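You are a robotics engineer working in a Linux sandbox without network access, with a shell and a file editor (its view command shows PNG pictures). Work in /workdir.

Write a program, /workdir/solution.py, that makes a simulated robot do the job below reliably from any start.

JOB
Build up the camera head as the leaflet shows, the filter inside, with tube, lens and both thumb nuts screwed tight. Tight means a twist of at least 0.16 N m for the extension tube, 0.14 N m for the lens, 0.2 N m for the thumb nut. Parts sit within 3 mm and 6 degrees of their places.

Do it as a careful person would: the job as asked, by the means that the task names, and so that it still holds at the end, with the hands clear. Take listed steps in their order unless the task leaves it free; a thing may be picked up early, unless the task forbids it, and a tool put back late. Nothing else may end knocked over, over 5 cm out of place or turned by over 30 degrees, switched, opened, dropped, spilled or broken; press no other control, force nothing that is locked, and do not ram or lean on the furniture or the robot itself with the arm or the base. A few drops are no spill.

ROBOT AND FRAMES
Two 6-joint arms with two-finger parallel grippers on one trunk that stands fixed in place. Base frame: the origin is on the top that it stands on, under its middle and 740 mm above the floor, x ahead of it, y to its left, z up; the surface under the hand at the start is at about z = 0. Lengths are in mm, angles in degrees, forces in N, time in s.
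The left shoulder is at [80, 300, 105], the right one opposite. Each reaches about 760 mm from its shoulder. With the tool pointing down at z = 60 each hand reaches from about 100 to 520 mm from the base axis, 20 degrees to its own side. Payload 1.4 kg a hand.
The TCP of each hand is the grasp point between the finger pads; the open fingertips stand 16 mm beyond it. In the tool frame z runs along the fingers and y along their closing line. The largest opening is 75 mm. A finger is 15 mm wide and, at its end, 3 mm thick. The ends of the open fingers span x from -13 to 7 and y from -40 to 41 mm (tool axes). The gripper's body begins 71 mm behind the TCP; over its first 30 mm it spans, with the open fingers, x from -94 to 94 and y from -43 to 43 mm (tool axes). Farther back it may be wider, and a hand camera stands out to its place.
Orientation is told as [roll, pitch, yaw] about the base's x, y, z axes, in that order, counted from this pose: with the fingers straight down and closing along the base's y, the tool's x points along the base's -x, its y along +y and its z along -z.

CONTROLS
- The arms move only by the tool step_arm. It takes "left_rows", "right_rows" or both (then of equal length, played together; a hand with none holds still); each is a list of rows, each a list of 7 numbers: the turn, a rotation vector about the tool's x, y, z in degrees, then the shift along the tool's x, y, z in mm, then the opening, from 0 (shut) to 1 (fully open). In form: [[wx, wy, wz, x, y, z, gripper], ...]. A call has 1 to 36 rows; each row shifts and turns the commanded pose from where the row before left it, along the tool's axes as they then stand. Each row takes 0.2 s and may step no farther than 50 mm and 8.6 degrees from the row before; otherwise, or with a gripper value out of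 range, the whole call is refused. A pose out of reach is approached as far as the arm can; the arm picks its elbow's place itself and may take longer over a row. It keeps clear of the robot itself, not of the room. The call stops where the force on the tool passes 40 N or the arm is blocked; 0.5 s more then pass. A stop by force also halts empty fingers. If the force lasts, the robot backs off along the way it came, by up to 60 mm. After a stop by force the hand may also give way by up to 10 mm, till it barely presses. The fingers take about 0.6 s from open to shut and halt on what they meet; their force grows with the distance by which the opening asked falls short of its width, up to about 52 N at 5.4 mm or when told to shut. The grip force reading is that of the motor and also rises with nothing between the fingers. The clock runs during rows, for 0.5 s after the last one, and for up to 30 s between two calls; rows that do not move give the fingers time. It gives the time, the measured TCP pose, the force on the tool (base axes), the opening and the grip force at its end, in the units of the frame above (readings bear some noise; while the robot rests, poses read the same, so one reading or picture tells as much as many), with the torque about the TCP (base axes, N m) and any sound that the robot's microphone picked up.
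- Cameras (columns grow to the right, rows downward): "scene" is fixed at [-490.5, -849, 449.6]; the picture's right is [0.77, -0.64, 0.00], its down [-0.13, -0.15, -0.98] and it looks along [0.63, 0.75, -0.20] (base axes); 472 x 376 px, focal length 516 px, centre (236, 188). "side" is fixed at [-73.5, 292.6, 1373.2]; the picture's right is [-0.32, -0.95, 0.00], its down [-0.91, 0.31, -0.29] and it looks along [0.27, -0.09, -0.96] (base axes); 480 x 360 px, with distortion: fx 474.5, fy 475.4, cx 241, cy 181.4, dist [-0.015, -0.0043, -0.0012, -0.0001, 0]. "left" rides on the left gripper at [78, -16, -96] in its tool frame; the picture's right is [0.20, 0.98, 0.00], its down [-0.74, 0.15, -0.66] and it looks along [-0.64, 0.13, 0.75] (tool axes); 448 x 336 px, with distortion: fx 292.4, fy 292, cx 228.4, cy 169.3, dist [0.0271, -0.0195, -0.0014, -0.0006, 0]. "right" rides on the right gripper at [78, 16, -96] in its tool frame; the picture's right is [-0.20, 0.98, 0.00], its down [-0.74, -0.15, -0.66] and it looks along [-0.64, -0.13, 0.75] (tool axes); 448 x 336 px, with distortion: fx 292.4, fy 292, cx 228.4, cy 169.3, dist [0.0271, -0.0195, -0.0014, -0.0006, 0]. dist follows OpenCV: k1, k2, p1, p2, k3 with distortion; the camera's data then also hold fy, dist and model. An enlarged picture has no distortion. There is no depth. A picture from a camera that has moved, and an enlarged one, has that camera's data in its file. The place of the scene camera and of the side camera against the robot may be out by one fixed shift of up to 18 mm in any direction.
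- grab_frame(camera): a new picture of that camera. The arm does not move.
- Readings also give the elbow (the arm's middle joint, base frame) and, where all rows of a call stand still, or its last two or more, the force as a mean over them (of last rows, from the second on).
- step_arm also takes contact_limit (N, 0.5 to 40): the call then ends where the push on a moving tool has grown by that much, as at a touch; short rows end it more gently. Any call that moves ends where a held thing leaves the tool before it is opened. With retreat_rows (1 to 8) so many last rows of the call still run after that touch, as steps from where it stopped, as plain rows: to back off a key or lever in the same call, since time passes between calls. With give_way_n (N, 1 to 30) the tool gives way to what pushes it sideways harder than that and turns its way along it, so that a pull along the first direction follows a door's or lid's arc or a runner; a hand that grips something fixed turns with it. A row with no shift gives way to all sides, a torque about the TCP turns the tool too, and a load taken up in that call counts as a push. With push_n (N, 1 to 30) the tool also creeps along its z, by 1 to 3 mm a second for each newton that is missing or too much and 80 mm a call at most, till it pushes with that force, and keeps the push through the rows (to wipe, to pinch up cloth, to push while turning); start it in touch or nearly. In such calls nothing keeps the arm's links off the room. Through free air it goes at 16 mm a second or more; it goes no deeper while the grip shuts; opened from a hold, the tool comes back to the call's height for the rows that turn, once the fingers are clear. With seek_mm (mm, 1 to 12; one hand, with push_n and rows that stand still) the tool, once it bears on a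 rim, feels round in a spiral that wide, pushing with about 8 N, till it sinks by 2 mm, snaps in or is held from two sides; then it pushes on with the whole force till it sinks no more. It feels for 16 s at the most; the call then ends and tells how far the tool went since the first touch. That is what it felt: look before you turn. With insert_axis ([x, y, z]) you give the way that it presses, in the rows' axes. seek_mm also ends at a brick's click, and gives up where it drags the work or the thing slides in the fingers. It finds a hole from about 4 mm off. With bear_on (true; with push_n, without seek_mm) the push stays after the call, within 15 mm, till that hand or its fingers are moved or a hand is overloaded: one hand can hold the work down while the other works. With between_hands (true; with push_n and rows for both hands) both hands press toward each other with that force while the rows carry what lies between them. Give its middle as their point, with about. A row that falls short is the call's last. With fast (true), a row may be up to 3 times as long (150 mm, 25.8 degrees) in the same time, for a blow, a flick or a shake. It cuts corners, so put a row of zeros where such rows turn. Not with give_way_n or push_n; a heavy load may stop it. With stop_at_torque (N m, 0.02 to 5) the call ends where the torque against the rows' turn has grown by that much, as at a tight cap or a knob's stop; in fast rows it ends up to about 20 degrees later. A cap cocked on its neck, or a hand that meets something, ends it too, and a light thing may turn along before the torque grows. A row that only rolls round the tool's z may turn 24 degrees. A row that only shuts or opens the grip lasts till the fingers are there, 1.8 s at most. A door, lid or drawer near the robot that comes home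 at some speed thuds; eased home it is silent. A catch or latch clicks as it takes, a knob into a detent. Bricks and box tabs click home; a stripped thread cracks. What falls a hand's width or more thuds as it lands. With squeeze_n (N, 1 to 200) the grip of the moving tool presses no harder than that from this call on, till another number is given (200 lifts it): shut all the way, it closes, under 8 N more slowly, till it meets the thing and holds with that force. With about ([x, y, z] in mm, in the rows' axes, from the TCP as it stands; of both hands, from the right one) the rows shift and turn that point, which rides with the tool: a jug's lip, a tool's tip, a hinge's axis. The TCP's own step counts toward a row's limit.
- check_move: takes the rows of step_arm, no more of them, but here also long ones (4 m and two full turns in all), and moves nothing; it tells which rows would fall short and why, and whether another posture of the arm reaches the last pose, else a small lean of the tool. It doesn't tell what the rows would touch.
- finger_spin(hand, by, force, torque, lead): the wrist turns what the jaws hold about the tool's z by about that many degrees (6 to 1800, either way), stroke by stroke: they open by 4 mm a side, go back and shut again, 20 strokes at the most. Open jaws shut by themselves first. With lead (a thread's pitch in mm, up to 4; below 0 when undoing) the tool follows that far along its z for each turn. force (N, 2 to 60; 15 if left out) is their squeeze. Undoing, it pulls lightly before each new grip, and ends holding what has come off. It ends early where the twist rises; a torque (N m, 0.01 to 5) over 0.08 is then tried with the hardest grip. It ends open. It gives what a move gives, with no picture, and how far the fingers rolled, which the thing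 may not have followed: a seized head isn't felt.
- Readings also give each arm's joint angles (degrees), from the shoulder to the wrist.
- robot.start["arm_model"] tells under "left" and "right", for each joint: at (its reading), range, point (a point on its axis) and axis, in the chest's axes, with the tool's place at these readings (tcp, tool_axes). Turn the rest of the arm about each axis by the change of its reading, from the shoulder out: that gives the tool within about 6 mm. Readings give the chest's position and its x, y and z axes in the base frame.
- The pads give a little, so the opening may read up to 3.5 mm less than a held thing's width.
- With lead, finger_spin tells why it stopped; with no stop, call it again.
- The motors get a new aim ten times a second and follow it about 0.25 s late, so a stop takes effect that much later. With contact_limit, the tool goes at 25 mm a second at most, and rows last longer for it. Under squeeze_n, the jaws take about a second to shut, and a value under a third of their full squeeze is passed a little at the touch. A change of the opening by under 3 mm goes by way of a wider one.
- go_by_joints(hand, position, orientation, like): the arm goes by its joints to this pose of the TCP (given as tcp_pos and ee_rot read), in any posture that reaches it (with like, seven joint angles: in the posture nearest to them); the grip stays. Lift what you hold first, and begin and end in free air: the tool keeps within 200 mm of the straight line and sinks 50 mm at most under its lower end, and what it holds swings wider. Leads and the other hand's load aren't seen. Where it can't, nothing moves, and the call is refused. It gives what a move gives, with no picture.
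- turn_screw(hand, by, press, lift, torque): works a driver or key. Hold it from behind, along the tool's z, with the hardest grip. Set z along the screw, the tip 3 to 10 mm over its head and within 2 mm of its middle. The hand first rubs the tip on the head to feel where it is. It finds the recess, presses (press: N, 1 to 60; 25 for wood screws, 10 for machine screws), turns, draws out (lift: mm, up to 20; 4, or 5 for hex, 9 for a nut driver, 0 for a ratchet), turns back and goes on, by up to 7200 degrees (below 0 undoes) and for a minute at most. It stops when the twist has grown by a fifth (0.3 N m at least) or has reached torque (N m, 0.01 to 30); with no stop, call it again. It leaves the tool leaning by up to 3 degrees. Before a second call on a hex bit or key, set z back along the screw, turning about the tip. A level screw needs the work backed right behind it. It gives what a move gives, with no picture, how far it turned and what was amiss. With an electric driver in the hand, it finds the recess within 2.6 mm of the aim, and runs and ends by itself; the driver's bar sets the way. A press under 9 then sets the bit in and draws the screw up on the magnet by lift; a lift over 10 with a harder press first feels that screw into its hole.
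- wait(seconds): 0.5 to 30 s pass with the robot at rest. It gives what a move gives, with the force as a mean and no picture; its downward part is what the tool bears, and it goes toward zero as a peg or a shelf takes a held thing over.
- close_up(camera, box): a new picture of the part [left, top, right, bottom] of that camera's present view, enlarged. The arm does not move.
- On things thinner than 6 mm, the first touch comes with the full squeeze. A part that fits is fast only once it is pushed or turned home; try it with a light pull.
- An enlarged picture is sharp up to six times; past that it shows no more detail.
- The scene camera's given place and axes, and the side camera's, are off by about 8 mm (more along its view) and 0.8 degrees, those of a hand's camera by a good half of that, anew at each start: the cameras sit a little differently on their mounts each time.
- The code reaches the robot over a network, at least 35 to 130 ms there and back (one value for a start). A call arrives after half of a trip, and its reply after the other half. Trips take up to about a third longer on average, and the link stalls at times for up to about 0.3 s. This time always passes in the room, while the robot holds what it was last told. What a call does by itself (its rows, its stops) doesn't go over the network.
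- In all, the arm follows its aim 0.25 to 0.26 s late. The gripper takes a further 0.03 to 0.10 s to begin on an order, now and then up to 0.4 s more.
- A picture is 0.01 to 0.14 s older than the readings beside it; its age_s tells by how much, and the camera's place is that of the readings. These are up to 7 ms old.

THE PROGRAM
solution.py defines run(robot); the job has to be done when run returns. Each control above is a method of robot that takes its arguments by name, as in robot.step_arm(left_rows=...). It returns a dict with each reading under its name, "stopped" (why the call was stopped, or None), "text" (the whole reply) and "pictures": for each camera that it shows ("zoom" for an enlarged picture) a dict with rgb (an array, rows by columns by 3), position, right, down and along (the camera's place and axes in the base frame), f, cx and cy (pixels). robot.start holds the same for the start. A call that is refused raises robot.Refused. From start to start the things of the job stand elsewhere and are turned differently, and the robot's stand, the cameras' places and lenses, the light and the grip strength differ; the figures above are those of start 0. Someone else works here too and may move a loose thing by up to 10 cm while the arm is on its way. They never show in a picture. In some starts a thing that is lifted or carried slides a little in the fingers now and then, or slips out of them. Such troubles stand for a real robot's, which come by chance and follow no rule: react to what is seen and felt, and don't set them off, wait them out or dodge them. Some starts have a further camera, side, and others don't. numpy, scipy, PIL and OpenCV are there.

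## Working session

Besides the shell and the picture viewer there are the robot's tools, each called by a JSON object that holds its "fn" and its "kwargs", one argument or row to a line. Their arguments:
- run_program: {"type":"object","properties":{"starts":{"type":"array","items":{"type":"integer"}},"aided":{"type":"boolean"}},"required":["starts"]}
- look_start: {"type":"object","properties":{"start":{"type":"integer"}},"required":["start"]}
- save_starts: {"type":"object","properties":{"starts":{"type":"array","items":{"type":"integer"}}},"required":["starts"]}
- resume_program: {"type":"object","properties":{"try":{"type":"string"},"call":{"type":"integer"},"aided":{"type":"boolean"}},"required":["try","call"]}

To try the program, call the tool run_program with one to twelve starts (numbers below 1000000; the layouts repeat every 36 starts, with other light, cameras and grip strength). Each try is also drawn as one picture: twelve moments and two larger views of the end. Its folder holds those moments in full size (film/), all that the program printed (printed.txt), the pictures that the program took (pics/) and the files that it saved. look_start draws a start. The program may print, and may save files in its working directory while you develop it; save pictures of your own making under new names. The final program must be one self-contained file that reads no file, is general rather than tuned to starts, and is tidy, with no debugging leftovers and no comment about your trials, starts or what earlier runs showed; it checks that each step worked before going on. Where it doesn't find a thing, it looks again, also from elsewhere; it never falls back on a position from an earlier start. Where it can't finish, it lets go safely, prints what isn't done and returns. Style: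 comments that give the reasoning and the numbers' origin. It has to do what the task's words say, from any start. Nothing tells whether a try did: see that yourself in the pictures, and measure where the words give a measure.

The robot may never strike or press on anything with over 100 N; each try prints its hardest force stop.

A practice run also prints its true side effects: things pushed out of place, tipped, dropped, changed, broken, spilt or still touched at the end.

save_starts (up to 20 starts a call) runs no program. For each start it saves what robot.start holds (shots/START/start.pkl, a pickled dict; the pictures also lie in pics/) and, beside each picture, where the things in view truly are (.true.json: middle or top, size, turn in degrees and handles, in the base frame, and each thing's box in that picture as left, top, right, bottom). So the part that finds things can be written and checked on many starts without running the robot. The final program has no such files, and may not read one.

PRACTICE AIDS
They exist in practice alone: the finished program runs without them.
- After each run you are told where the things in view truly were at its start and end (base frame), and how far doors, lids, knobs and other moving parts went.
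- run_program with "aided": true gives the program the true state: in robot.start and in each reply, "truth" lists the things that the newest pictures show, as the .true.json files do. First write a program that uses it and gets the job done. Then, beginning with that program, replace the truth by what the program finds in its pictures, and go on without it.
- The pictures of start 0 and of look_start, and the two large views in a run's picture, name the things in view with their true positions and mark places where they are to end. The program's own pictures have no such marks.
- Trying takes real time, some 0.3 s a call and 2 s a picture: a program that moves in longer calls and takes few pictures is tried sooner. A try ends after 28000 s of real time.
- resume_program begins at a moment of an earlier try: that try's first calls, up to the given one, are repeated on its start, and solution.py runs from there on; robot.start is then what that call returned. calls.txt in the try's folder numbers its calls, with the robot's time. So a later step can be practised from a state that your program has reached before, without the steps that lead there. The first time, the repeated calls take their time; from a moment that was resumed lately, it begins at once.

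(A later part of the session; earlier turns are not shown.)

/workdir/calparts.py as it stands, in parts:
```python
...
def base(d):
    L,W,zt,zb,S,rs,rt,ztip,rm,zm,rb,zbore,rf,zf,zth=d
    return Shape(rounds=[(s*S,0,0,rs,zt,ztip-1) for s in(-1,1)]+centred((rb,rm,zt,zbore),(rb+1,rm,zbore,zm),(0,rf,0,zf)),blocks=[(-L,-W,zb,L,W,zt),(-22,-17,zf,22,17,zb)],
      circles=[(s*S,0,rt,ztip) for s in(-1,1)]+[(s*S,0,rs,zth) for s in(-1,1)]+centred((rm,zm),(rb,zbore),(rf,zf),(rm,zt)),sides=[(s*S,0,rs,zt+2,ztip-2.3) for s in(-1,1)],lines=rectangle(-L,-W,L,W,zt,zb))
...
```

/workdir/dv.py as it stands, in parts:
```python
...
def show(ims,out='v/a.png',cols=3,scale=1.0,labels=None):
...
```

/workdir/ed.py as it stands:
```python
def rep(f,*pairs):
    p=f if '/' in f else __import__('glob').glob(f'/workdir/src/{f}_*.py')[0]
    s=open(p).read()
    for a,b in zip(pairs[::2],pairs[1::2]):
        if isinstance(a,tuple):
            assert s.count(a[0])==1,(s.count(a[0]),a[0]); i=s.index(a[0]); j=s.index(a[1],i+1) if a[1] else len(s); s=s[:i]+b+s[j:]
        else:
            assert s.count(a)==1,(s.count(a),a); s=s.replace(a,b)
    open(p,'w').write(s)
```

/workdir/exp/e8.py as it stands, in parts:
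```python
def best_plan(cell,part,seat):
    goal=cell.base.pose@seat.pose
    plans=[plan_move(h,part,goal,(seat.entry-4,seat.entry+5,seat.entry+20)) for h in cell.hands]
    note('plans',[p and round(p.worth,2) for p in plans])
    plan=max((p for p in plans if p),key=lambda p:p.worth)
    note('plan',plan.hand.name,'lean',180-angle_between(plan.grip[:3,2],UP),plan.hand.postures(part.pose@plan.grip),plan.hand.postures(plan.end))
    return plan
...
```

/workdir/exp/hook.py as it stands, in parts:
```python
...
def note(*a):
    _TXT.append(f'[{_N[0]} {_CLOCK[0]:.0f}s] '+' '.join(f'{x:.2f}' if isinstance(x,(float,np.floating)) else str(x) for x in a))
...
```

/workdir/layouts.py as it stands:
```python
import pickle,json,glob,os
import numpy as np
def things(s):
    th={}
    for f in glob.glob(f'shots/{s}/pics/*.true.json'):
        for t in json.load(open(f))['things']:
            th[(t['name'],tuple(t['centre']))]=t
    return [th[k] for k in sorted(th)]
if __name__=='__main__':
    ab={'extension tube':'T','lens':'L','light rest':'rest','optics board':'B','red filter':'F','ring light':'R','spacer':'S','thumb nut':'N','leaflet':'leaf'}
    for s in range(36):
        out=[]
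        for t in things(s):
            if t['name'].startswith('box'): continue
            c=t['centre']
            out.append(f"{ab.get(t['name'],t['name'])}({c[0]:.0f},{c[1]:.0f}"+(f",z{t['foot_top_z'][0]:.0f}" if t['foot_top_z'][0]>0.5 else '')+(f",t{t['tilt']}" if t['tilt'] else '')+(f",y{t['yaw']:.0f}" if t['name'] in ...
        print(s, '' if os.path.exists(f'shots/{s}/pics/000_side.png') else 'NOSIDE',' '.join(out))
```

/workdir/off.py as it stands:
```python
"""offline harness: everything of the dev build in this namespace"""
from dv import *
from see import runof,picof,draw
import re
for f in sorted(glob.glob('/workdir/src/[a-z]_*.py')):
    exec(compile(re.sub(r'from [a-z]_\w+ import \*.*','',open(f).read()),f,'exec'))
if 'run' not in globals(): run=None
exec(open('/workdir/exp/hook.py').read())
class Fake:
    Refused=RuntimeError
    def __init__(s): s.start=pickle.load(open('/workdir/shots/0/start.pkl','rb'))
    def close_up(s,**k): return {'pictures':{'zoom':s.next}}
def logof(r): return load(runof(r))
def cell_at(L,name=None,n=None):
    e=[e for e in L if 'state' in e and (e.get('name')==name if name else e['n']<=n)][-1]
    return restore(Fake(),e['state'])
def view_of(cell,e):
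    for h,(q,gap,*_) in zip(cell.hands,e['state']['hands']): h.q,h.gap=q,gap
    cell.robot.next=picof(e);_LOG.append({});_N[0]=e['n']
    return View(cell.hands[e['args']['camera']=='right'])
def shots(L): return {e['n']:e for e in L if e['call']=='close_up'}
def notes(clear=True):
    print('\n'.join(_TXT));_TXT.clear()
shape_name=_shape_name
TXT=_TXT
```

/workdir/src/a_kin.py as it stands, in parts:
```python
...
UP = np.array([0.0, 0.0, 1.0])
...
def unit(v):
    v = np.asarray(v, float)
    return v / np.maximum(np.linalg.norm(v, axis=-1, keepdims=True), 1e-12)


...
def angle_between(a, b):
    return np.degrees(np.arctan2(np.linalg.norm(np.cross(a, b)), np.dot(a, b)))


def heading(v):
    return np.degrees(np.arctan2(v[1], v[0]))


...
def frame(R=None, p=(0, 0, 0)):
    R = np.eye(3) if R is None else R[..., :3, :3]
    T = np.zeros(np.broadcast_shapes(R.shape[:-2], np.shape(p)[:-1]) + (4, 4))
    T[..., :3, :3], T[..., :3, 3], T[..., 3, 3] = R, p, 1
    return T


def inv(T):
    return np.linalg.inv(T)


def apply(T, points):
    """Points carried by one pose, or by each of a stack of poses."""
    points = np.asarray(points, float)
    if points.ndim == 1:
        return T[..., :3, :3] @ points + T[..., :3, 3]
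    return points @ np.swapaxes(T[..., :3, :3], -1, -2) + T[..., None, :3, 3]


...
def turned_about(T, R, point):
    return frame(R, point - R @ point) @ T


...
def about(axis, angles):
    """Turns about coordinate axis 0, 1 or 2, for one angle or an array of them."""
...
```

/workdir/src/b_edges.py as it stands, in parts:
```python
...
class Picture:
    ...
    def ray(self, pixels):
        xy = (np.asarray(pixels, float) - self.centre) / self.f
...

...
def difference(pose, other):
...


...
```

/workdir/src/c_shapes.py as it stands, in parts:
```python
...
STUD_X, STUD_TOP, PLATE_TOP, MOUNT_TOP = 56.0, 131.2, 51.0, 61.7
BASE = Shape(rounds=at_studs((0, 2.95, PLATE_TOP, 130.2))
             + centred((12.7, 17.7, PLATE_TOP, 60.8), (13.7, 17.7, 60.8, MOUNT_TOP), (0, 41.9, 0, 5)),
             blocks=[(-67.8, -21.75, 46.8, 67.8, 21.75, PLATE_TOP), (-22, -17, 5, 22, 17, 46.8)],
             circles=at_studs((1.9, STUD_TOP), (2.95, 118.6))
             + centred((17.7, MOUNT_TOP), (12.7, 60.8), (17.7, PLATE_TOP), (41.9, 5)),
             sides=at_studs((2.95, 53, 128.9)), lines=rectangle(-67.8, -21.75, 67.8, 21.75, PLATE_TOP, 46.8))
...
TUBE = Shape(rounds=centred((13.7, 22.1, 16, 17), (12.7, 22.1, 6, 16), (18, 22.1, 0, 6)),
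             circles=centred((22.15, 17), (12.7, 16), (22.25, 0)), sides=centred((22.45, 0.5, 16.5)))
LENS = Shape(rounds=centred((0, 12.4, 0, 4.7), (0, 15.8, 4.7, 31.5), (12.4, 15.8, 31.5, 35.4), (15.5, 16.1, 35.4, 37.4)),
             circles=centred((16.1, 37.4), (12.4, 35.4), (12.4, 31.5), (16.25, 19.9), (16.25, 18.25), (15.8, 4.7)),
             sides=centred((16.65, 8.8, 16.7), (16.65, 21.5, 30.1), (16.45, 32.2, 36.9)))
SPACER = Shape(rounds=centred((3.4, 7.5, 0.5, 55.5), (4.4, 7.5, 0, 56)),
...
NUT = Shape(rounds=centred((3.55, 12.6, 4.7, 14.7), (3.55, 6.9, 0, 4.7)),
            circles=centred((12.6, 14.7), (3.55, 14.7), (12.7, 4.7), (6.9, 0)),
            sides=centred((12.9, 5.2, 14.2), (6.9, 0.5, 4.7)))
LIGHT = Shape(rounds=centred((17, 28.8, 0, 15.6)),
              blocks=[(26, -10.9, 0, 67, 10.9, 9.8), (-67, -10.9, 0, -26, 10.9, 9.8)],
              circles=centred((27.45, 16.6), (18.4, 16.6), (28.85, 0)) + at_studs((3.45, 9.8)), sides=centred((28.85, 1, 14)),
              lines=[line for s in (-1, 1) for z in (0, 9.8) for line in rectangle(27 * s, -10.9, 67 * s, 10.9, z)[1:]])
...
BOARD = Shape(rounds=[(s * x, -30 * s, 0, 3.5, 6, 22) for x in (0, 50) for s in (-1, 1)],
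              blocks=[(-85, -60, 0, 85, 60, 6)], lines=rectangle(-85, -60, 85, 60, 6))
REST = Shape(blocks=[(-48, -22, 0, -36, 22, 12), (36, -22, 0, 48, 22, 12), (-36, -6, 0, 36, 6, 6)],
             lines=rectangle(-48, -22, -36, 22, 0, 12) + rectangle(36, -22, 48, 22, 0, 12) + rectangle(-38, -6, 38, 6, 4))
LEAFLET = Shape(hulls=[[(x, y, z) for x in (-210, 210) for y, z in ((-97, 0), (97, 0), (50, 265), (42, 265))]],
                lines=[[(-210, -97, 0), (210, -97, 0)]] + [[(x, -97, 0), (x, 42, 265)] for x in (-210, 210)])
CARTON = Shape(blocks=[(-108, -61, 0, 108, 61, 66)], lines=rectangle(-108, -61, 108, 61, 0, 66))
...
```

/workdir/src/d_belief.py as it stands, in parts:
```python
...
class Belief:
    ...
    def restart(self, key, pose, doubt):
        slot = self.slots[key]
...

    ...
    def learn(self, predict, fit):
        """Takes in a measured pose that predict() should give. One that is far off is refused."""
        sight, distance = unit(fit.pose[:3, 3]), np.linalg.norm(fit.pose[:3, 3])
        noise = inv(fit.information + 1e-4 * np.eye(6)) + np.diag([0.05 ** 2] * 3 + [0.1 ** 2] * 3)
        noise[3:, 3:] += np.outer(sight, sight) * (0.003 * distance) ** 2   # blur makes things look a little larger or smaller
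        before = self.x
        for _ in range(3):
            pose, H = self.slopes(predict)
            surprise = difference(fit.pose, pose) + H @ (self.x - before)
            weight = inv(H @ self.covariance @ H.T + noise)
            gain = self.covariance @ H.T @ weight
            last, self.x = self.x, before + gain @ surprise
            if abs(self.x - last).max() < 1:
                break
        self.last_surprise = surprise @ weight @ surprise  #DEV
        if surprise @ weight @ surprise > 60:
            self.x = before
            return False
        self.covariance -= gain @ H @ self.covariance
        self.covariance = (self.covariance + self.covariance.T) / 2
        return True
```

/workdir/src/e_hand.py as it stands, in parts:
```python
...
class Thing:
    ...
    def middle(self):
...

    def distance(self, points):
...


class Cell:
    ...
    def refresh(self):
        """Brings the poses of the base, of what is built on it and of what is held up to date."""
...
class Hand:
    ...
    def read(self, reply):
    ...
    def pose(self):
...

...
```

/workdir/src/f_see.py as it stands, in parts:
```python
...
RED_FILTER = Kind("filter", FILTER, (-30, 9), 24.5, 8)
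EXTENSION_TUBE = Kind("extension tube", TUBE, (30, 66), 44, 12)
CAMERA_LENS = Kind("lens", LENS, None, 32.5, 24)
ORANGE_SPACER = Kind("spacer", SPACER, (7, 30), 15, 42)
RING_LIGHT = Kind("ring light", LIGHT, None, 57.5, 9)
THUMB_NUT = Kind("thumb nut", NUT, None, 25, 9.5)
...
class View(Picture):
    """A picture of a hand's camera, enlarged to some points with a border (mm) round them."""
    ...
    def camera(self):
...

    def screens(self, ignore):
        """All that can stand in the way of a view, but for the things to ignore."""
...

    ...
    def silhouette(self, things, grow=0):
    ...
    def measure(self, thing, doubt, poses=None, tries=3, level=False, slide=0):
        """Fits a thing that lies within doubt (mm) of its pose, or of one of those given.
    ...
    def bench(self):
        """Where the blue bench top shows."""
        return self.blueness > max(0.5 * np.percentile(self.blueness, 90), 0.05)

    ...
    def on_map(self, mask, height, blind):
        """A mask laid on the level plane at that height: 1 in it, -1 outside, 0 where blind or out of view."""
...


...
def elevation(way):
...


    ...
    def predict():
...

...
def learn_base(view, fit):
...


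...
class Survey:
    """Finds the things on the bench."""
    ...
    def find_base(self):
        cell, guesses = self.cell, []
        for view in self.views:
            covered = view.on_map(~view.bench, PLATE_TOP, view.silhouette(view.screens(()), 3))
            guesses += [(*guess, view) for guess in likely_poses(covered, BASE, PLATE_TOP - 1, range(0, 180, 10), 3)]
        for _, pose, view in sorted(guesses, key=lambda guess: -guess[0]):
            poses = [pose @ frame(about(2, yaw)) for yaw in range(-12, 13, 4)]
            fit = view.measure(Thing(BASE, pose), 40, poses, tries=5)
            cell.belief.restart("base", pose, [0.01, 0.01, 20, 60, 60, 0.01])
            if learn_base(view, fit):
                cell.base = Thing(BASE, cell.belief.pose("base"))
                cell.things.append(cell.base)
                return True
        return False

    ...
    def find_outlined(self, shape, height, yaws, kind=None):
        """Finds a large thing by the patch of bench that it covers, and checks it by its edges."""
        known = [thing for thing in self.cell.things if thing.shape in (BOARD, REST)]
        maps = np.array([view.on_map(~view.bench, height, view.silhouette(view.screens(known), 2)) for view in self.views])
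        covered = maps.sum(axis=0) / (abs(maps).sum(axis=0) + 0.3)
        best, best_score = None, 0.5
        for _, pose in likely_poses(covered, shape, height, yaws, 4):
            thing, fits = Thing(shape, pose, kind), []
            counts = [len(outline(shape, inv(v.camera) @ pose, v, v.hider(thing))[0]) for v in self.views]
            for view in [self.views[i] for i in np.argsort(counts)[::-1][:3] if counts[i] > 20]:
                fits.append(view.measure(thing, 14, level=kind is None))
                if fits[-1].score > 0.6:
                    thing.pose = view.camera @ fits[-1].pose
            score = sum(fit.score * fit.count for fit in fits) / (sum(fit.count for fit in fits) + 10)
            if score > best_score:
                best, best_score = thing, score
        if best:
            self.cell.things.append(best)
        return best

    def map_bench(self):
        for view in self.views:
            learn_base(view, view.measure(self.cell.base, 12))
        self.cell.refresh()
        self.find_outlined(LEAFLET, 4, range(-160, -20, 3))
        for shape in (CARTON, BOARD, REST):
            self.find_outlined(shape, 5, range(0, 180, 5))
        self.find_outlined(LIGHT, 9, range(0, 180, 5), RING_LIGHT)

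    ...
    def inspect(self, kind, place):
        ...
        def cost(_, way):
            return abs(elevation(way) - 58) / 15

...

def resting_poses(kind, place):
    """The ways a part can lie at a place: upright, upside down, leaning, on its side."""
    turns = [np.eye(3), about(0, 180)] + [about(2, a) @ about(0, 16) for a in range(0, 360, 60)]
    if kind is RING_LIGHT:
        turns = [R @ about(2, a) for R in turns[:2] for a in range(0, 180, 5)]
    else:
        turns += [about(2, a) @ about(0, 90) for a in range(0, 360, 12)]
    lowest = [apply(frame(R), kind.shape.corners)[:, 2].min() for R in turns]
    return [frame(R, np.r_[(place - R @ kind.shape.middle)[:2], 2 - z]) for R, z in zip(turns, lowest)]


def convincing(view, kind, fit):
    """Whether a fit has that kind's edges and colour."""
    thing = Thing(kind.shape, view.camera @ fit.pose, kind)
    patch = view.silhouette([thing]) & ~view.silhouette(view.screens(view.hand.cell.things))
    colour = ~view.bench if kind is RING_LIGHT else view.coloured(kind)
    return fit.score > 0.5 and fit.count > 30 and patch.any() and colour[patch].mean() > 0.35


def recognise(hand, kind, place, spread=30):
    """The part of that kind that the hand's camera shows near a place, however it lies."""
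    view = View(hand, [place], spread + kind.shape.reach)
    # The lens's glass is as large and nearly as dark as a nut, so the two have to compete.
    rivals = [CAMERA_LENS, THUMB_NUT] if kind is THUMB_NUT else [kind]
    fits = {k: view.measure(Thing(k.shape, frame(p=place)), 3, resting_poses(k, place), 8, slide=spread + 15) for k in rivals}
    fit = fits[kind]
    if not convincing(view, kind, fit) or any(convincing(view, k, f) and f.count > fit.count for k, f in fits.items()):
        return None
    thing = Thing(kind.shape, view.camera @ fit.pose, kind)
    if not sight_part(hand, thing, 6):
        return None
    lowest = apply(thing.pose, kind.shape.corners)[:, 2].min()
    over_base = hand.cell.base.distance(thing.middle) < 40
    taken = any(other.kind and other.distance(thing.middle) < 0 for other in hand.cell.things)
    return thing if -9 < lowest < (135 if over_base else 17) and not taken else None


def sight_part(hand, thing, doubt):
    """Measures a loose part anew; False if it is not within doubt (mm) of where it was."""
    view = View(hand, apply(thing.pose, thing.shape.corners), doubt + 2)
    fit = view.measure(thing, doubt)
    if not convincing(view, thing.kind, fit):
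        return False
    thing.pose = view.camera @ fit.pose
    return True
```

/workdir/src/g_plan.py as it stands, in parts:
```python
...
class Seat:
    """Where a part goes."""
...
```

```bash
cd /workdir && grep -A30 "PLACES lens" runs/013_start0/notes.txt | grep -v THING | cut -c1-190 | head -24;  grep -A40 "PLACES lens" runs/013_start2/notes.txt | grep -v THING | cut -c1-190 | head -34
```

```text
[71 141s] PLACES lens [[496.0, 184.0], [232.0, 40.0], [296.0, 68.0], [356.0, 168.0], [524.0, 200.0], [468.0, 168.0], [596.0, 572.0], [592.0, 624.0]]
[73 144s]    fit 73 left LENS 0.76 226 at [492.8 182.    0.4] tilt 1.21 moved [ -3.2  -2.  -18.3]
[74 144s]    fit 74 left LENS 0.72 461 at [493.  182.   -0.5] tilt 0.21 moved [ 0.2 -0.  -0.9]
[74 144s] PLACES thumb nut [[304.0, 68.0], [240.0, 40.0], [364.0, 168.0], [612.0, 584.0], [604.0, 640.0], [596.0, 684.0]]
[76 149s]    fit 76 left LENS 0.51 174 at [314.1  69.8  -4.8] tilt 32.11 moved [ 10.1   1.8 -12.2]
[76 149s]    fit 76 left NUT 0.87 107 at [306.   68.6  -1.3] tilt 0.17 moved [ 2.   0.6 -8.7]
[76 149s] PLACES thumb nut [[240.0, 40.0], [364.0, 168.0], [612.0, 584.0], [604.0, 640.0], [596.0, 684.0]]
[78 152s]    fit 78 left LENS 0.65 168 at [272.9  39.2 -33. ] tilt 176.56 moved [ 32.9  -0.8 -40.3]
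[78 152s]    fit 78 left NUT 0.89 107 at [240.1  39.1  -0.7] tilt 0.37 moved [ 0.1 -0.9 -8. ]
[78 152s] PLACES thumb nut [[364.0, 168.0], [612.0, 584.0], [604.0, 640.0], [596.0, 684.0]]
[80 156s]    fit 80 left LENS 0.49 93 at [395.1 196.   34.5] tilt 88.08 moved [31.1 28.  27.2]
[80 156s]    fit 80 left NUT 0.75 22 at [386.  164.   30.1] tilt 91.97 moved [22.  -4.  22.8]
[80 156s] PLACES thumb nut [[612.0, 584.0], [604.0, 640.0], [596.0, 684.0]]
[82 162s]    fit 82 left LENS 0.23 168 at [613.  612.8  32.3] tilt 77.01 moved [ 1.  28.8 25. ]
[82 162s]    fit 82 left NUT 0.37 118 at [647.  645.7   4.2] tilt 91.44 moved [35.  61.7 -3.1]
[82 162s] PLACES thumb nut [[604.0, 640.0], [596.0, 684.0]]
[84 165s]    fit 84 left LENS 0.27 175 at [596.2 662.8  35.7] tilt 76.14 moved [-7.8 22.8 28.3]
[84 165s]    fit 84 left NUT 0.32 130 at [611.4 659.7  30.3] tilt 87.51 moved [ 7.4 19.7 22.9]
[84 165s] PLACES thumb nut [[596.0, 684.0]]
[86 167s]    fit 86 left LENS 0.27 160 at [609.8 675.3  27.4] tilt 77.60 moved [13.8 -8.7 20.1]
[86 167s]    fit 86 left NUT 0.41 147 at [619.3 696.9  29.6] tilt 91.07 moved [23.3 12.9 22.2]
[86 167s] PLACES thumb nut []
[74 150s] PLACES lens [[480.0, 264.0], [200.0, 104.0], [224.0, -364.0], [508.0, 280.0], [716.0, 332.0], [356.0, 8.0], [452.0, 248.0], [592.0, 432.0]]
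[77 159s]    fit 77 left LENS 0.74 187 at [481.3 266.8  46.5] tilt 175.09 moved [ 1.3  2.8 27.8]
[78 159s]    fit 78 left LENS 0.68 354 at [478.8 263.6  49.8] tilt 171.18 moved [-2.5 -3.2  3.3]
[78 159s] PLACES thumb nut [[204.0, 104.0], [224.0, -368.0], [364.0, 12.0], [608.0, 444.0], [612.0, 396.0], [600.0, 500.0], [596.0, 532.0], [600.0, 564.0]]
[80 163s]    fit 80 left LENS 0.51 174 at [206.6 114.6  -4.7] tilt 30.77 moved [  2.6  10.6 -12. ]
[80 163s]    fit 80 left NUT 0.85 106 at [203.7 107.3  -0.7] tilt 0.14 moved [-0.3  3.3 -8.1]
[80 163s] PLACES thumb nut [[224.0, -368.0], [364.0, 12.0], [608.0, 444.0], [612.0, 396.0], [600.0, 500.0], [596.0, 532.0], [600.0, 564.0]]
[83 171s]    fit 83 right LENS 0.44 165 at [ 229.8 -399.4   20.5] tilt 0.75 moved [  5.8 -31.4  13.2]
[83 171s]    fit 83 right NUT 0.78 106 at [ 224.4 -371.7   -0.3] tilt 0.18 moved [ 0.4 -3.7 -7.6]
[84 171s]    fit 84 right NUT 0.72 221 at [ 224.4 -371.9   -0.5] tilt 0.32 moved [-0.  -0.2 -0.3]
[84 171s] PLACES thumb nut [[364.0, 12.0], [608.0, 444.0], [612.0, 396.0], [600.0, 500.0], [596.0, 532.0], [600.0, 564.0], [468.0, 248.0]]
[87 180s]    fit 87 left LENS 0.40 73 at [377.5 -17.5  24.1] tilt 97.01 moved [ 13.5 -29.5  16.7]
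[87 180s]    fit 87 left NUT 0.43 99 at [358.3  -7.8  26.6] tilt 89.87 moved [ -5.7 -19.8  19.3]
[87 180s] PLACES thumb nut [[608.0, 444.0], [612.0, 396.0], [600.0, 500.0], [596.0, 532.0], [600.0, 564.0], [468.0, 248.0]]
[89 187s]    fit 89 left LENS 0.44 140 at [625.7 434.6   0.4] tilt 86.99 moved [17.7 -9.4 -7. ]
[89 187s]    fit 89 left NUT 0.44 105 at [628.7 504.7  -8.3] tilt 86.63 moved [ 20.7  60.7 -15.7]
[89 187s] PLACES thumb nut [[612.0, 396.0], [600.0, 500.0], [596.0, 532.0], [600.0, 564.0], [468.0, 248.0]]
[91 190s]    fit 91 left LENS 0.33 184 at [615.6 412.   35.2] tilt 84.41 moved [ 3.6 16.  27.9]
[91 190s]    fit 91 left NUT 0.45 127 at [631.8 419.8   0.9] tilt 89.94 moved [19.8 23.8 -6.4]
[91 190s] PLACES thumb nut [[600.0, 500.0], [596.0, 532.0], [600.0, 564.0], [468.0, 248.0]]
[93 193s]    fit 93 left LENS 0.37 194 at [607.4 535.7  19.3] tilt 84.22 moved [ 7.4 35.7 12. ]
[93 193s]    fit 93 left NUT 0.49 128 at [622.1 500.    4.5] tilt 80.80 moved [22.1 -0.  -2.8]
[93 193s] PLACES thumb nut [[596.0, 532.0], [600.0, 564.0], [468.0, 248.0]]
[95 195s]    fit 95 left LENS 0.49 196 at [599.7 557.2  33.2] tilt 76.25 moved [ 3.7 25.2 25.9]
[95 195s]    fit 95 left NUT 0.48 134 at [602.5 552.3  42.4] tilt 76.86 moved [ 6.5 20.3 35.1]
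[95 195s] PLACES thumb nut [[600.0, 564.0], [468.0, 248.0]]
[97 198s]    fit 97 left LENS 0.50 205 at [607.8 577.9 -10.1] tilt 78.66 moved [  7.8  13.9 -17.4]
[97 198s]    fit 97 left NUT 0.57 127 at [623.6 609.2  13.2] tilt 90.78 moved [23.6 45.2  5.9]
[97 198s] PLACES thumb nut [[468.0, 248.0]]
[99 202s]    fit 99 left LENS 0.86 76 at [484.1 268.8   0.4] tilt 0.40 moved [16.1 20.8 -7. ]
[99 202s]    fit 99 left NUT 0.84 24 at [492.8 293.2   4.4] tilt 8.24 moved [24.8 45.2 -3. ]
[99 202s] PLACES thumb nut []
```

```bash
cd /workdir && python3 - <<'EOF'
from layouts import things
for s in range(36):
    print(s,[(t['centre'],t['size'],t['yaw']) for t in things(s) if t['name'].startswith('box')],sorted({t['name'] for t in things(s)}-{'red filter','ring light','spacer','extension tube','lens','thumb nut','optics board','light rest','leaflet','box of nitrile gloves'}),end=' | ')
EOF
python3 see.py 013_start2 11 13 15 17 77 78 80 97 -b
```

```text
0 [] [] | 1 [([690.0, 380.0, 33.0], [215.0, 122.0, 66.0], -86.0)] [] | 2 [([690.0, 480.0, 33.0], [215.0, 122.0, 66.0], -86.0)] [] | 3 [([690.0, 580.0, 33.0], [215.0, 122.0, 66.0], -86.0)] [] | 4 [([640.0, 430.0, 33.0], [215.0, 122.0, 66.0], -86.0)] [] | 5 [([690.0, 580.0, 33.0], [215.0, 122.0, 66.0], -86.0)] [] | 6 [([640.0, 530.0, 33.0], [215.0, 122.0, 66.0], -86.0)] [] | 7 [([690.0, 480.0, 33.0], [215.0, 122.0, 66.0], -86.0)] [] | 8 [] [] | 9 [([690.0, 480.0, 33.0], [215.0, 122.0, 66.0], -86.0)] [] | 10 [([690.0, 480.0, 33.0], [215.0, 122.0, 66.0], -86.0)] [] | 11 [] [] | 12 [([690.0, 580.0, 33.0], [215.0, 122.0, 66.0], -86.0)] [] | 13 [([640.0, 530.0, 33.0], [215.0, 122.0, 66.0], -86.0)] [] | 14 [([690.0, 480.0, 33.0], [215.0, 122.0, 66.0], -86.0)] [] | 15 [([640.0, 630.0, 33.0], [215.0, 122.0, 66.0], -86.0)] [] | 16 [([640.0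, 630.0, 33.0], [215.0, 122.0, 66.0], -86.0)] [] | 17 [] [] | 18 [([690.0, 480.0, 33.0], [215.0, 122.0, 66.0], -86.0)] [] | 19 [([590.0, 580.0, 33.0], [215.0, 122.0, 66.0], -86.0)] [] | 20 [([590.0, 680.0, 33.0], [215.0, 122.0, 66.0], -86.0)] [] | 21 [([690.0, 380.0, 33.0], [215.0, 122.0, 66.0], -86.0)] [] | 22 [([690.0, 480.0, 33.0], [215.0, 122.0, 66.0], -86.0)] [] | 23 [] [] | 24 [] [] | 25 [([690.0, 380.0, 33.0], [215.0, 122.0, 66.0], -86.0)] [] | 26 [([640.0, 430.0, 33.0], [215.0, 122.0, 66.0], -86.0)] [] | 27 [([690.0, 480.0, 33.0], [215.0, 122.0, 66.0], -86.0)] [] | 28 [] [] | 29 [([690.0, 480.0, 33.0], [215.0, 122.0, 66.0], -86.0)] [] | 30 [] [] | 31 [([640.0, 630.0, 33.0], [215.0, 122.0, 66.0], -86.0)] [] | 32 [([640.0, 530.0, 33.0], [215.0, 122.0, 66.0], -86.0)] [] | 33 [([690.0, 380.0, 33.0], [215.0, 122.0, 66.0], -86.0)] [] | 34 [([690.0, 480.0, 33.0], [215.0, 122.0, 66.0], -86.0)] [] | 35 [] [] | 
```

View /workdir/v/a.png

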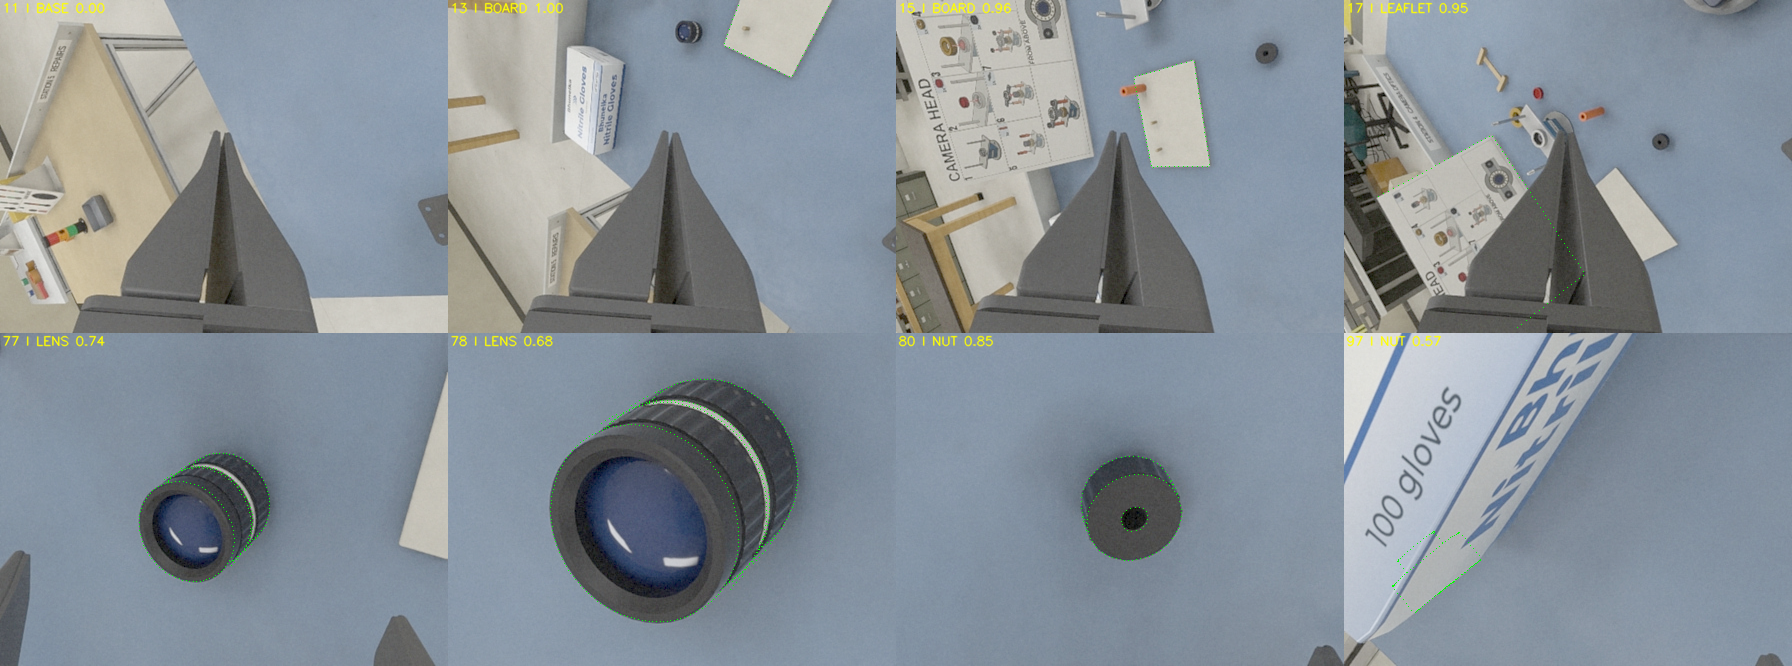

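```bash
cd /workdir && grep CARTON runs/013_start2/notes.txt | cut -c1-150 | head -12; cat > t14.py <<'EOF'
from off import *
from layouts import things
for s in range(36):
    th=things(s);b=[t for t in th if t['name'].startswith('box')];lf=[t for t in th if t['name']=='leaflet']
    P=np.array([t['centre'] for t in th if t['size'][0]<140 and t['name']!='light rest'])
    if b: print(s,Thing(CARTON,frame(about(2,b[0]['yaw']),(*b[0]['centre'][:2],0))).distance(P).min().round(),end=' ')
    if lf: print('L',Thing(LEAFLET,frame(about(2,lf[0]['yaw']),(*lf[0]['centre'][:2],0))).distance(P).min().round(),end=' | ')
L=logof('013_start2');cell=cell_at(L,'mapped');S=shots(L)
views=[view_of(cell,e) for n,e in S.items() if 9<n<28]
known = [thing for thing in cell.things if thing.shape in (BOARD, REST,LIGHT)]
maps = np.array([view.on_map(~view.bench, 5, view.silhouette(view.screens(known), 2)) for view in views])
covered = maps.sum(axis=0) / (abs(maps).sum(axis=0) + 0.3)
show([(127+127*covered).astype(np.uint8),255*views[1].bench.astype(np.uint8)],cols=2)
EOF
python3 t14.py
```

```text
[60 123s]    fit 15 left CARTON 0.25 73 at [370.  176.6   0. ] tilt 0.00 moved [6.  8.6 0. ]
[60 123s]    fit 27 right CARTON 0.28 55 at [370.4 167.6  -0. ] tilt 0.00 moved [ 6.4 -0.4 -0. ]
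[60 123s]    fit 13 left CARTON 0.53 36 at [369.6 144.7   0. ] tilt 0.00 moved [  5.6 -23.3   0. ]
[60 123s]    fit 15 left CARTON 0.34 67 at [369.2 206.4   0. ] tilt 0.00 moved [5.2 6.4 0. ]
[60 123s]    fit 27 right CARTON 0.28 55 at [370.4 167.8  -0. ] tilt 0.00 moved [  6.4 -32.2  -0. ]
[60 123s]    fit 13 left CARTON 0.26 51 at [368.3 192.6  -0. ] tilt 0.00 moved [ 4.3 -7.4 -0. ]
[60 123s]    fit 15 left CARTON 0.09 71 at [397.7 197.2   0. ] tilt 0.00 moved [ 9.7 13.2  0. ]
[60 123s]    fit 27 right CARTON 0.23 55 at [399.7 169.1  -0. ] tilt 0.00 moved [ 11.7 -14.9  -0. ]
[60 123s]    fit 13 left CARTON 0.15 41 at [390.4 180.5   0. ] tilt 0.00 moved [ 2.4 -3.5  0. ]
[60 123s]    fit 15 left CARTON 0.14 82 at [357.2 194.1  -0. ] tilt 0.00 moved [17.2 10.1 -0. ]
[60 123s]    fit 27 right CARTON 0.15 65 at [322.8 199.4   0. ] tilt 0.00 moved [-17.2  15.4   0. ]
[60 123s]    fit 13 left CARTON 0.14 61 at [355.8 204.3  -0. ] tilt 0.00 moved [15.8 20.3 -0. ]
L 70.0 | 1 316.0 L 52.0 | 2 183.0 L 97.0 | 3 392.0 L 109.0 | 4 271.0 L 77.0 | 5 327.0 L 61.0 | 6 364.0 L 86.0 | 7 300.0 L 95.0 | L 48.0 | 9 280.0 L 57.0 | 10 278.0 L 87.0 | L 67.0 | 12 213.0 L 47.0 | 13 406.0 L 79.0 | 14 114.0 L 38.0 | 15 398.0 L 70.0 | 16 232.0 L 67.0 | 18 296.0 L 85.0 | 19 242.0 L 46.0 | 20 170.0 L 54.0 | 21 403.0 L 57.0 | 22 200.0 L 66.0 | L 51.0 | L 60.0 | 25 226.0 L 52.0 | 26 179.0 L 34.0 | 27 229.0 L 65.0 | L 38.0 | 29 168.0 L 49.0 | L 87.0 | 31 270.0 L 89.0 | 32 393.0 L 52.0 | 33 134.0 L 91.0 | 34 211.0 L 61.0 | L 37.0 | 
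```

View /workdir/v/a.png

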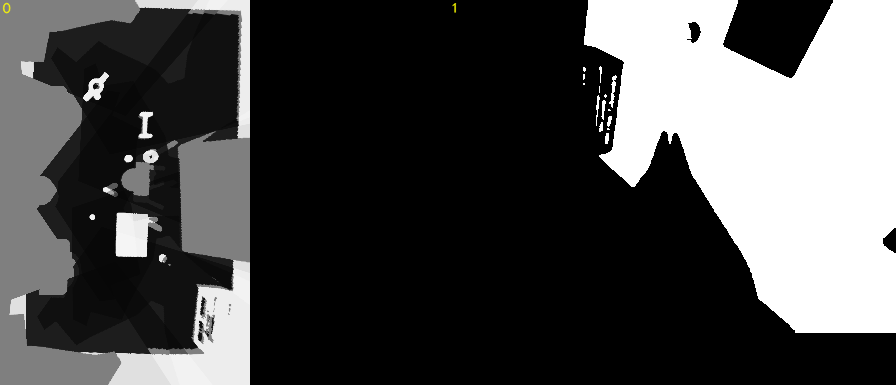

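```bash
cd /workdir && cat > /tmp/p1.py <<'EOF'
import sys; sys.path.insert(0,'/workdir')
from ed import rep
rep('c','(12.7, 16), (22.25, 0)), sides','(12.7, 16), (22.25, 0), (18.2, 0)), sides',
'''(16.25, 18.25), (15.8, 4.7)),
''','''(16.25, 18.25), (15.8, 4.7), (12.4, 0)),
''','(12.7, 4.7), (6.9, 0)),','(12.7, 4.7), (6.9, 0), (3.55, 0)),')
rep('f','''        return self.blueness > max(0.5 * np.percentile(self.blueness, 90), 0.05)''',
'''        blue = self.blueness > max(0.5 * np.percentile(self.blueness, 90), 0.05)
        return cv2.morphologyEx(blue.astype(np.uint8), cv2.MORPH_OPEN, np.ones((7, 7), np.uint8)) > 0   # not blue print''',
'''        known = [thing for thing in self.cell.things if thing.shape in (BOARD, REST)]
''','''        known = [thing for thing in self.cell.things if kind and thing.shape in (BOARD, REST)]
''','view.measure(thing, 14, level=kind is None)','view.measure(thing, 14, level=kind is None, slide=height)',
'''        for shape in (CARTON, BOARD, REST):
            self.find_outlined(shape, 5, range(0, 180, 5))
''','''        for shape, height in ((BOARD, 5), (REST, 5), (CARTON, 30)):
            self.find_outlined(shape, height, range(0, 180, 5))
''',
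'''        for view in self.views:
            learn_base(view, view.measure(self.cell.base, 12))
        self.cell.refresh()
''','',
("def resting_poses","def convincing"),'''def resting_poses(kind, place):
    """The ways a part can lie at a place, in groups: upright, leaning, upside down, on its side."""
    def put(R):
        lowest = apply(frame(R), kind.shape.corners)[:, 2].min()
        return frame(R, np.r_[(place - R @ kind.shape.middle)[:2], 2 - lowest])

    if kind is RING_LIGHT:
        groups = [[about(2, a) @ about(1, tilt) for a in range(0, 180, 5) for tilt in tilts] for tilts in ([0], [-10, 10], [180])]
    else:
        groups = [[about(2, a) @ about(0, tilt) for a in range(0, 360, step)]
                  for tilt, step in ((0, 360), (16, 45), (180, 360), (90, 12))]
    return [[put(R) for R in group] for group in groups]


''',("def recognise","def sight_part"),'''def recognise(hand, kind, place, spread=30):
    """The part of that kind that the hand's camera shows near a place, however it lies."""
    cell, view = hand.cell, View(hand, [place], spread + kind.shape.reach)

    def best_of(kind):
        found = [(0, None)]
        for poses in resting_poses(kind, place):
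            fit = view.measure(Thing(kind.shape, frame(p=place)), 3, poses, slide=spread + 15)
            thing = Thing(kind.shape, view.camera @ fit.pose, kind)
            lowest = apply(thing.pose, kind.shape.corners)[:, 2].min()
            borne = -9 < lowest < (135 if cell.base.distance(thing.middle) < 40 else 15)
            taken = any(other.kind and other.distance(thing.middle) < 0 for other in cell.things)
            if borne and not taken and convincing(view, kind, fit):
                # Of two fits that match as well, the one that explains more edges is the right one.
                found.append(((fit.score - 0.45) * fit.count * (fit.score > 0.6), thing))
        return max(found, key=lambda item: item[0])

    merit, thing = best_of(kind)
    # The lens's glass is as large and nearly as dark as a nut, so the two have to compete.
    if merit < 10 or kind is THUMB_NUT and best_of(CAMERA_LENS)[0] > merit or not sight_part(hand, thing, 6):
        return None
    if kind is ORANGE_SPACER and thing.pose[2, 2] < 0:   # both its ends are alike
        thing.pose = thing.pose @ turned_about(frame(), about(0, 180), kind.shape.middle)
    return thing


''','abs(elevation(way) - 58) / 15','abs(elevation(way) - 52) / 15',
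'''            cell.belief.restart("base", pose, [0.01, 0.01, 20, 60, 60, 0.01])
            if learn_base(view, fit):
                cell.base''','''            if fit.score > 0.66 and fit.count > 60:
                seen = view.camera @ fit.pose
                upright = frame(about(2, heading(seen[:3, 0])), apply(seen, BASE.middle) * (1, 1, 0))
                cell.belief.restart("base", upright, [0.01, 0.01, 10, 40, 40, 0.01])
                cell.base''')
rep('d',("        sight, distance = unit(fit.pose","        before = self.x"),'''        sight, distance = unit(fit.pose[:3, 3]), np.linalg.norm(fit.pose[:3, 3])
        # A large correction is trusted less, as the filter takes it for linear.
        slack = 1 + np.linalg.norm(difference(fit.pose, predict())[3:]) / 2.5
        noise = inv(fit.information + 1e-4 * np.eye(6)) + np.diag([0.06 ** 2] * 3 + [0.1 ** 2] * 3) * slack ** 2
        noise[3:, 3:] += np.outer(sight, sight) * (0.003 * distance) ** 2   # blur makes things look a little larger or smaller
''')
EOF
python3 /tmp/p1.py
cat > t15.py <<'EOF'
from off import *
import inspect as _i
for r in sys.argv[1:]:
    L=logof(r);cell=cell_at(L,'mapped');S=shots(L)
    cell.things=cell.things[:4];sv=Survey(cell)
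    sv.views=[view_of(cell,e) for n,e in S.items() if 9<n<28]
    sv.map_bench();TXT.clear()
    print(r,[(shape_name(t.shape),t.middle.round().tolist()) for t in cell.things[4:]])
    nm=[e['n'] for e in L if e.get('name')=='mapped'][0];nf=[e['n'] for e in L if e.get('name')=='found'][0]
    sight_part=lambda *a:True
    K={shape_name(k.shape):k for k in list(globals().values()) if isinstance(k,Kind)}
    for n,e in S.items():
        if nm<n<=nf and n-1 not in S:
            v=view_of(cell,e);kind=K[e['fits'][-1][0]];d=v.camera[:3,:3]@v.ray(v.size/2);p=v.camera[:3,3]+d*(kind.shape.middle[2]-v.camera[2,3])/d[2]
            t0=time.time();t=recognise(v.hand,kind,p)
            print('  ',n,kind.name,t and (t.pose[:3,3],round(angle_between(t.pose[:3,2],UP))),[(x.split()[6],x.split()[7]) for x in TXT],round(time.time()-t0,1));TXT.clear()
            if t: cell.things.append(t)
EOF
(python3 t15.py 013_start0 013_start2 > /tmp/o1 & python3 t15.py 013_start9 > /tmp/o2; wait; cat /tmp/o1 /tmp/o2 | tr -d "'")
```

```text
013_start0 [(LEAFLET, [661.0, 87.0, 133.0]), (BOARD, [365.0, 327.0, 11.0]), (REST, [372.0, -93.0, 6.0]), (CARTON, [667.0, 650.0, 33.0]), (LIGHT, [393.0, -16.0, 6.0])]
   61 extension tube (array([186.02, 172.4 ,  -0.26]), 1) [(0.91, 175), (0.92, 174), (0.57, 231), (0.29, 227), (0.92, 174)] 0.6
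   64 spacer (array([292.99, 177.47,  -0.66]), 1) [(0.97, 70), (0.97, 70), (0.98, 94), (0.34, 99), (0.98, 94)] 0.5
   67 spacer (array([389.54, 187.11,  -1.54]), 2) [(0.95, 70), (0.95, 69), (0.94, 96), (0.00, 11), (0.94, 96)] 0.4
   70 filter (array([416.86, 470.02,  -0.85]), 1) [(0.97, 135), (0.97, 135), (0.92, 92), (0.71, 77), (0.97, 135)] 0.5
   73 lens (array([493.97, 182.7 ,   1.05]), 1) [(0.76, 225), (0.75, 226), (0.65, 240), (0.41, 239), (0.76, 225)] 1.0
   76 thumb nut (array([307.35,  68.35,  -0.64]), 0) [(0.86, 106), (0.87, 106), (0.58, 149), (0.42, 112), (0.20, 276), (0.40, 229), (0.61, 184), (0.21, 305), (0.87, 106)] 1.6
   78 thumb nut (array([241.27,  38.58,   0.03]), 1) [(0.88, 108), (0.88, 108), (0.58, 152), (0.43, 113), (0.37, 246), (0.52, 179), (0.62, 183), (0.20, 301), (0.89, 107)] 1.6
   80 thumb nut None [(0.39, 86), (0.38, 89), (0.25, 126), (0.85, 66)] 0.8
   82 thumb nut None [(0.00, 0), (0.00, 0), (0.00, 0), (0.00, 0)] 0.2
   84 thumb nut None [(0.39, 26), (0.00, 0), (0.00, 0), (0.00, 0)] 0.2
   86 thumb nut None [(0.38, 62), (0.53, 41), (0.00, 0), (0.00, 0)] 0.3
013_start2 [(LEAFLET, [670.0, 28.0, 133.0]), (BOARD, [366.0, 180.0, 11.0]), (REST, [417.0, -258.0, 6.0]), (CARTON, [670.0, 493.0, 33.0]), (LIGHT, [222.0, -417.0, 1.0])]
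   62 extension tube (array([ 438.3 , -135.56,    0.3 ]), 1) [(0.91, 175), (0.91, 175), (0.54, 233), (0.32, 232), (0.91, 175)] 0.6
   65 spacer (array([262.19,  -1.03,   0.55]), 1) [(0.98, 69), (0.98, 68), (0.96, 93), (0.50, 84), (0.96, 93)] 0.5
   69 spacer (array([413.61, 117.3 ,   5.06]), 1) [(0.95, 59), (0.93, 59), (0.94, 82), (0.43, 92), (0.94, 82)] 0.4
   73 filter (array([ 353.73, -126.87,    0.67]), 1) [(0.94, 137), (0.94, 137), (0.90, 94), (0.72, 139), (0.94, 137)] 0.6
   77 lens (array([484.94, 270.46,   2.21]), 2) [(0.73, 222), (0.74, 219), (0.70, 240), (0.37, 243), (0.73, 222)] 1.0
   80 thumb nut (array([204.66, 106.96,  -0.75]), 0) [(0.86, 106), (0.86, 106), (0.58, 150), (0.41, 111), (0.23, 266), (0.51, 174), (0.64, 180), (0.15, 259), (0.86, 106)] 1.4
   83 thumb nut (array([ 225.64, -372.58,   -0.39]), 0) [(0.77, 106), (0.77, 105), (0.51, 149), (0.37, 117), (0.44, 165), (0.46, 174), (0.41, 204), (0.23, 244), (0.77, 106)] 1.4
   87 thumb nut None [(0.32, 69), (0.35, 78), (0.08, 39), (0.41, 93)] 0.5
   89 thumb nut None [(0.00, 0), (0.00, 0), (0.00, 0), (0.00, 0)] 0.2
   91 thumb nut None [(0.00, 0), (0.49, 32), (0.00, 0), (0.00, 0)] 0.2
   93 thumb nut None [(0.00, 0), (0.00, 0), (0.00, 0), (0.00, 0)] 0.2
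   95 thumb nut None [(0.00, 0), (0.00, 0), (0.00, 0), (0.00, 0)] 0.2
   97 thumb nut None [(0.00, 0), (0.00, 0), (0.00, 0), (0.00, 0)] 0.2
   99 thumb nut (array([483.24, 250.53,  14.55]), 10) [(0.52, 130), (0.66, 95), (0.85, 15), (0.97, 45), (0.58, 277), (0.50, 131), (0.71, 256), (0.51, 207), (0.65, 97)] 1.8
013_start9 [(LEAFLET, [657.0, -44.0, 133.0]), (BOARD, [374.0, 180.0, 11.0]), (REST, [424.0, -258.0, 6.0]), (CARTON, [848.0, 319.0, 33.0]), (LIGHT, [245.0, -224.0, 7.0])]
   78 extension tube (array([216.16,  14.14,   0.76]), 1) [(0.90, 179), (0.90, 179), (0.57, 239), (0.35, 240), (0.91, 179)] 0.6
   81 spacer (array([516.32,  97.71,  -0.42]), 1) [(0.99, 69), (0.98, 70), (0.98, 95), (0.35, 91), (0.98, 95)] 0.4
   84 spacer (array([357.36, 353.66,  -0.38]), 1) [(0.99, 70), (0.99, 70), (0.98, 97), (0.40, 104), (0.98, 97)] 0.5
   87 filter (array([162.41, 149.46,   0.21]), 1) [(0.97, 136), (0.97, 137), (0.93, 93), (0.74, 96), (0.97, 137)] 0.6
   90 lens (array([347.38,  46.04,   1.2 ]), 0) [(0.75, 228), (0.74, 228), (0.71, 250), (0.35, 225), (0.75, 228)] 1.1
   94 thumb nut (array([ 505.04, -117.78,    1.94]), 1) [(0.89, 103), (0.89, 103), (0.60, 145), (0.56, 104), (0.18, 268), (0.21, 278), (0.23, 284), (0.18, 226), (0.89, 103)] 1.2
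   98 thumb nut None [(0.00, 9), (0.48, 18), (0.00, 0), (0.60, 33)] 0.3
   101 thumb nut (array([305.18, -13.18,   3.6 ]), 2) [(0.88, 103), (0.88, 103), (0.61, 145), (0.56, 104), (0.14, 240), (0.18, 282), (0.17, 293), (0.24, 153), (0.88, 103)] 1.1
```

```bash
cd /workdir && cat > /tmp/p1.py <<'EOF'
import sys; sys.path.insert(0,'/workdir')
from ed import rep
rep('f',('''            lowest = apply(thing.pose, kind.shape.corners)[:, 2].min()
            borne''',"        return max(found"),'''            corners = apply(thing.pose, kind.shape.corners)
            under = [other.shape.corners[:, 2].max() for other in cell.things
                     if other.shape in (BASE, BOARD, REST, LIGHT) and other.distance(corners).min() < 6]
            borne = -9 < corners[:, 2].min() < max(under, default=0) + 8
            taken = any(other.kind and other.distance(thing.middle) < 3 for other in cell.things)
            if borne and not taken and fit.score > 0.6 and convincing(view, kind, fit):
                # The fit that explains most edges wins; upside down, being rare, has to win clearly.
                found.append(((fit.score - 0.45) * fit.count * (0.7 if thing.pose[2, 2] < -0.7 else 1), thing))
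''')
rep('exp/e8.py','(seat.entry-4,seat.entry+5,seat.entry+20)','(seat.entry+3,seat.entry+20)')
EOF
python3 /tmp/p1.py; cat > t13.py <<'EOF'
from off import *
exec(open('exp/e8.py').read())
for r in ('013_start0','013_start2','013_start9'):
  cell=cell_at(logof(r),'found')
  for kind,z in ((RED_FILTER,53),(EXTENSION_TUBE,55.7)):
    part=next(t for t in cell.things if t.kind is kind);t=time.time()
    best_plan(cell,part,Seat(frame(p=(0,0,z)),MOUNT_TOP-z,[]));note(time.time()-t);notes()
EOF
python3 t13.py; python3 build.py exp/ready.py exp/e8.py
```

```text
[0 0s] plans [np.float64(2.76), None]
[0 0s] plan left lean 0.00 [-16.05  28.22  93.66  57.4   92.24 -95.69] [ 40.17  19.49  93.37  66.42  91.03 -97.69]
[0 0s] 0.55
[0 0s] plans [np.float64(2.96), np.float64(2.8)]
[0 0s] plan left lean 5.00 [ 39.06 -17.93 142.37  55.33  96.05  99.32] [ 36.46  25.    83.43  67.19  87.58 -41.27]
[0 0s] 0.75
[0 0s] plans [None, np.float64(2.43)]
[0 0s] plan right lean 5.00 [ 18.9   15.98 112.32  52.98  84.68 101.81] [  45.91   25.8    85.66   69.48   94.05 -102.01]
[0 0s] 0.35
[0 0s] plans [np.float64(1.85), np.float64(2.89)]
[0 0s] plan right lean 10.00 [19.98 33.22 83.85 63.56 99.37 83.26] [ 38.86  30.18  75.61  68.73  82.61 -38.5 ]
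[0 0s] 0.60
[0 0s] plans [np.float64(2.59), np.float64(2.59)]
[0 0s] plan right lean 10.00 [78.53 45.64 63.63 64.91 88.85 -6.43] [40.01 31.96 75.28 67.58 88.74 -6.8 ]
[0 0s] 0.99
[0 0s] plans [np.float64(2.84), np.float64(2.88)]
[0 0s] plan right lean 15.00 [ 65.2   18.6  105.45  53.85 102.53  58.25] [ 39.62  27.89  79.94  65.92  78.94 -46.24]
[0 0s] 1.21
1445 lines
```

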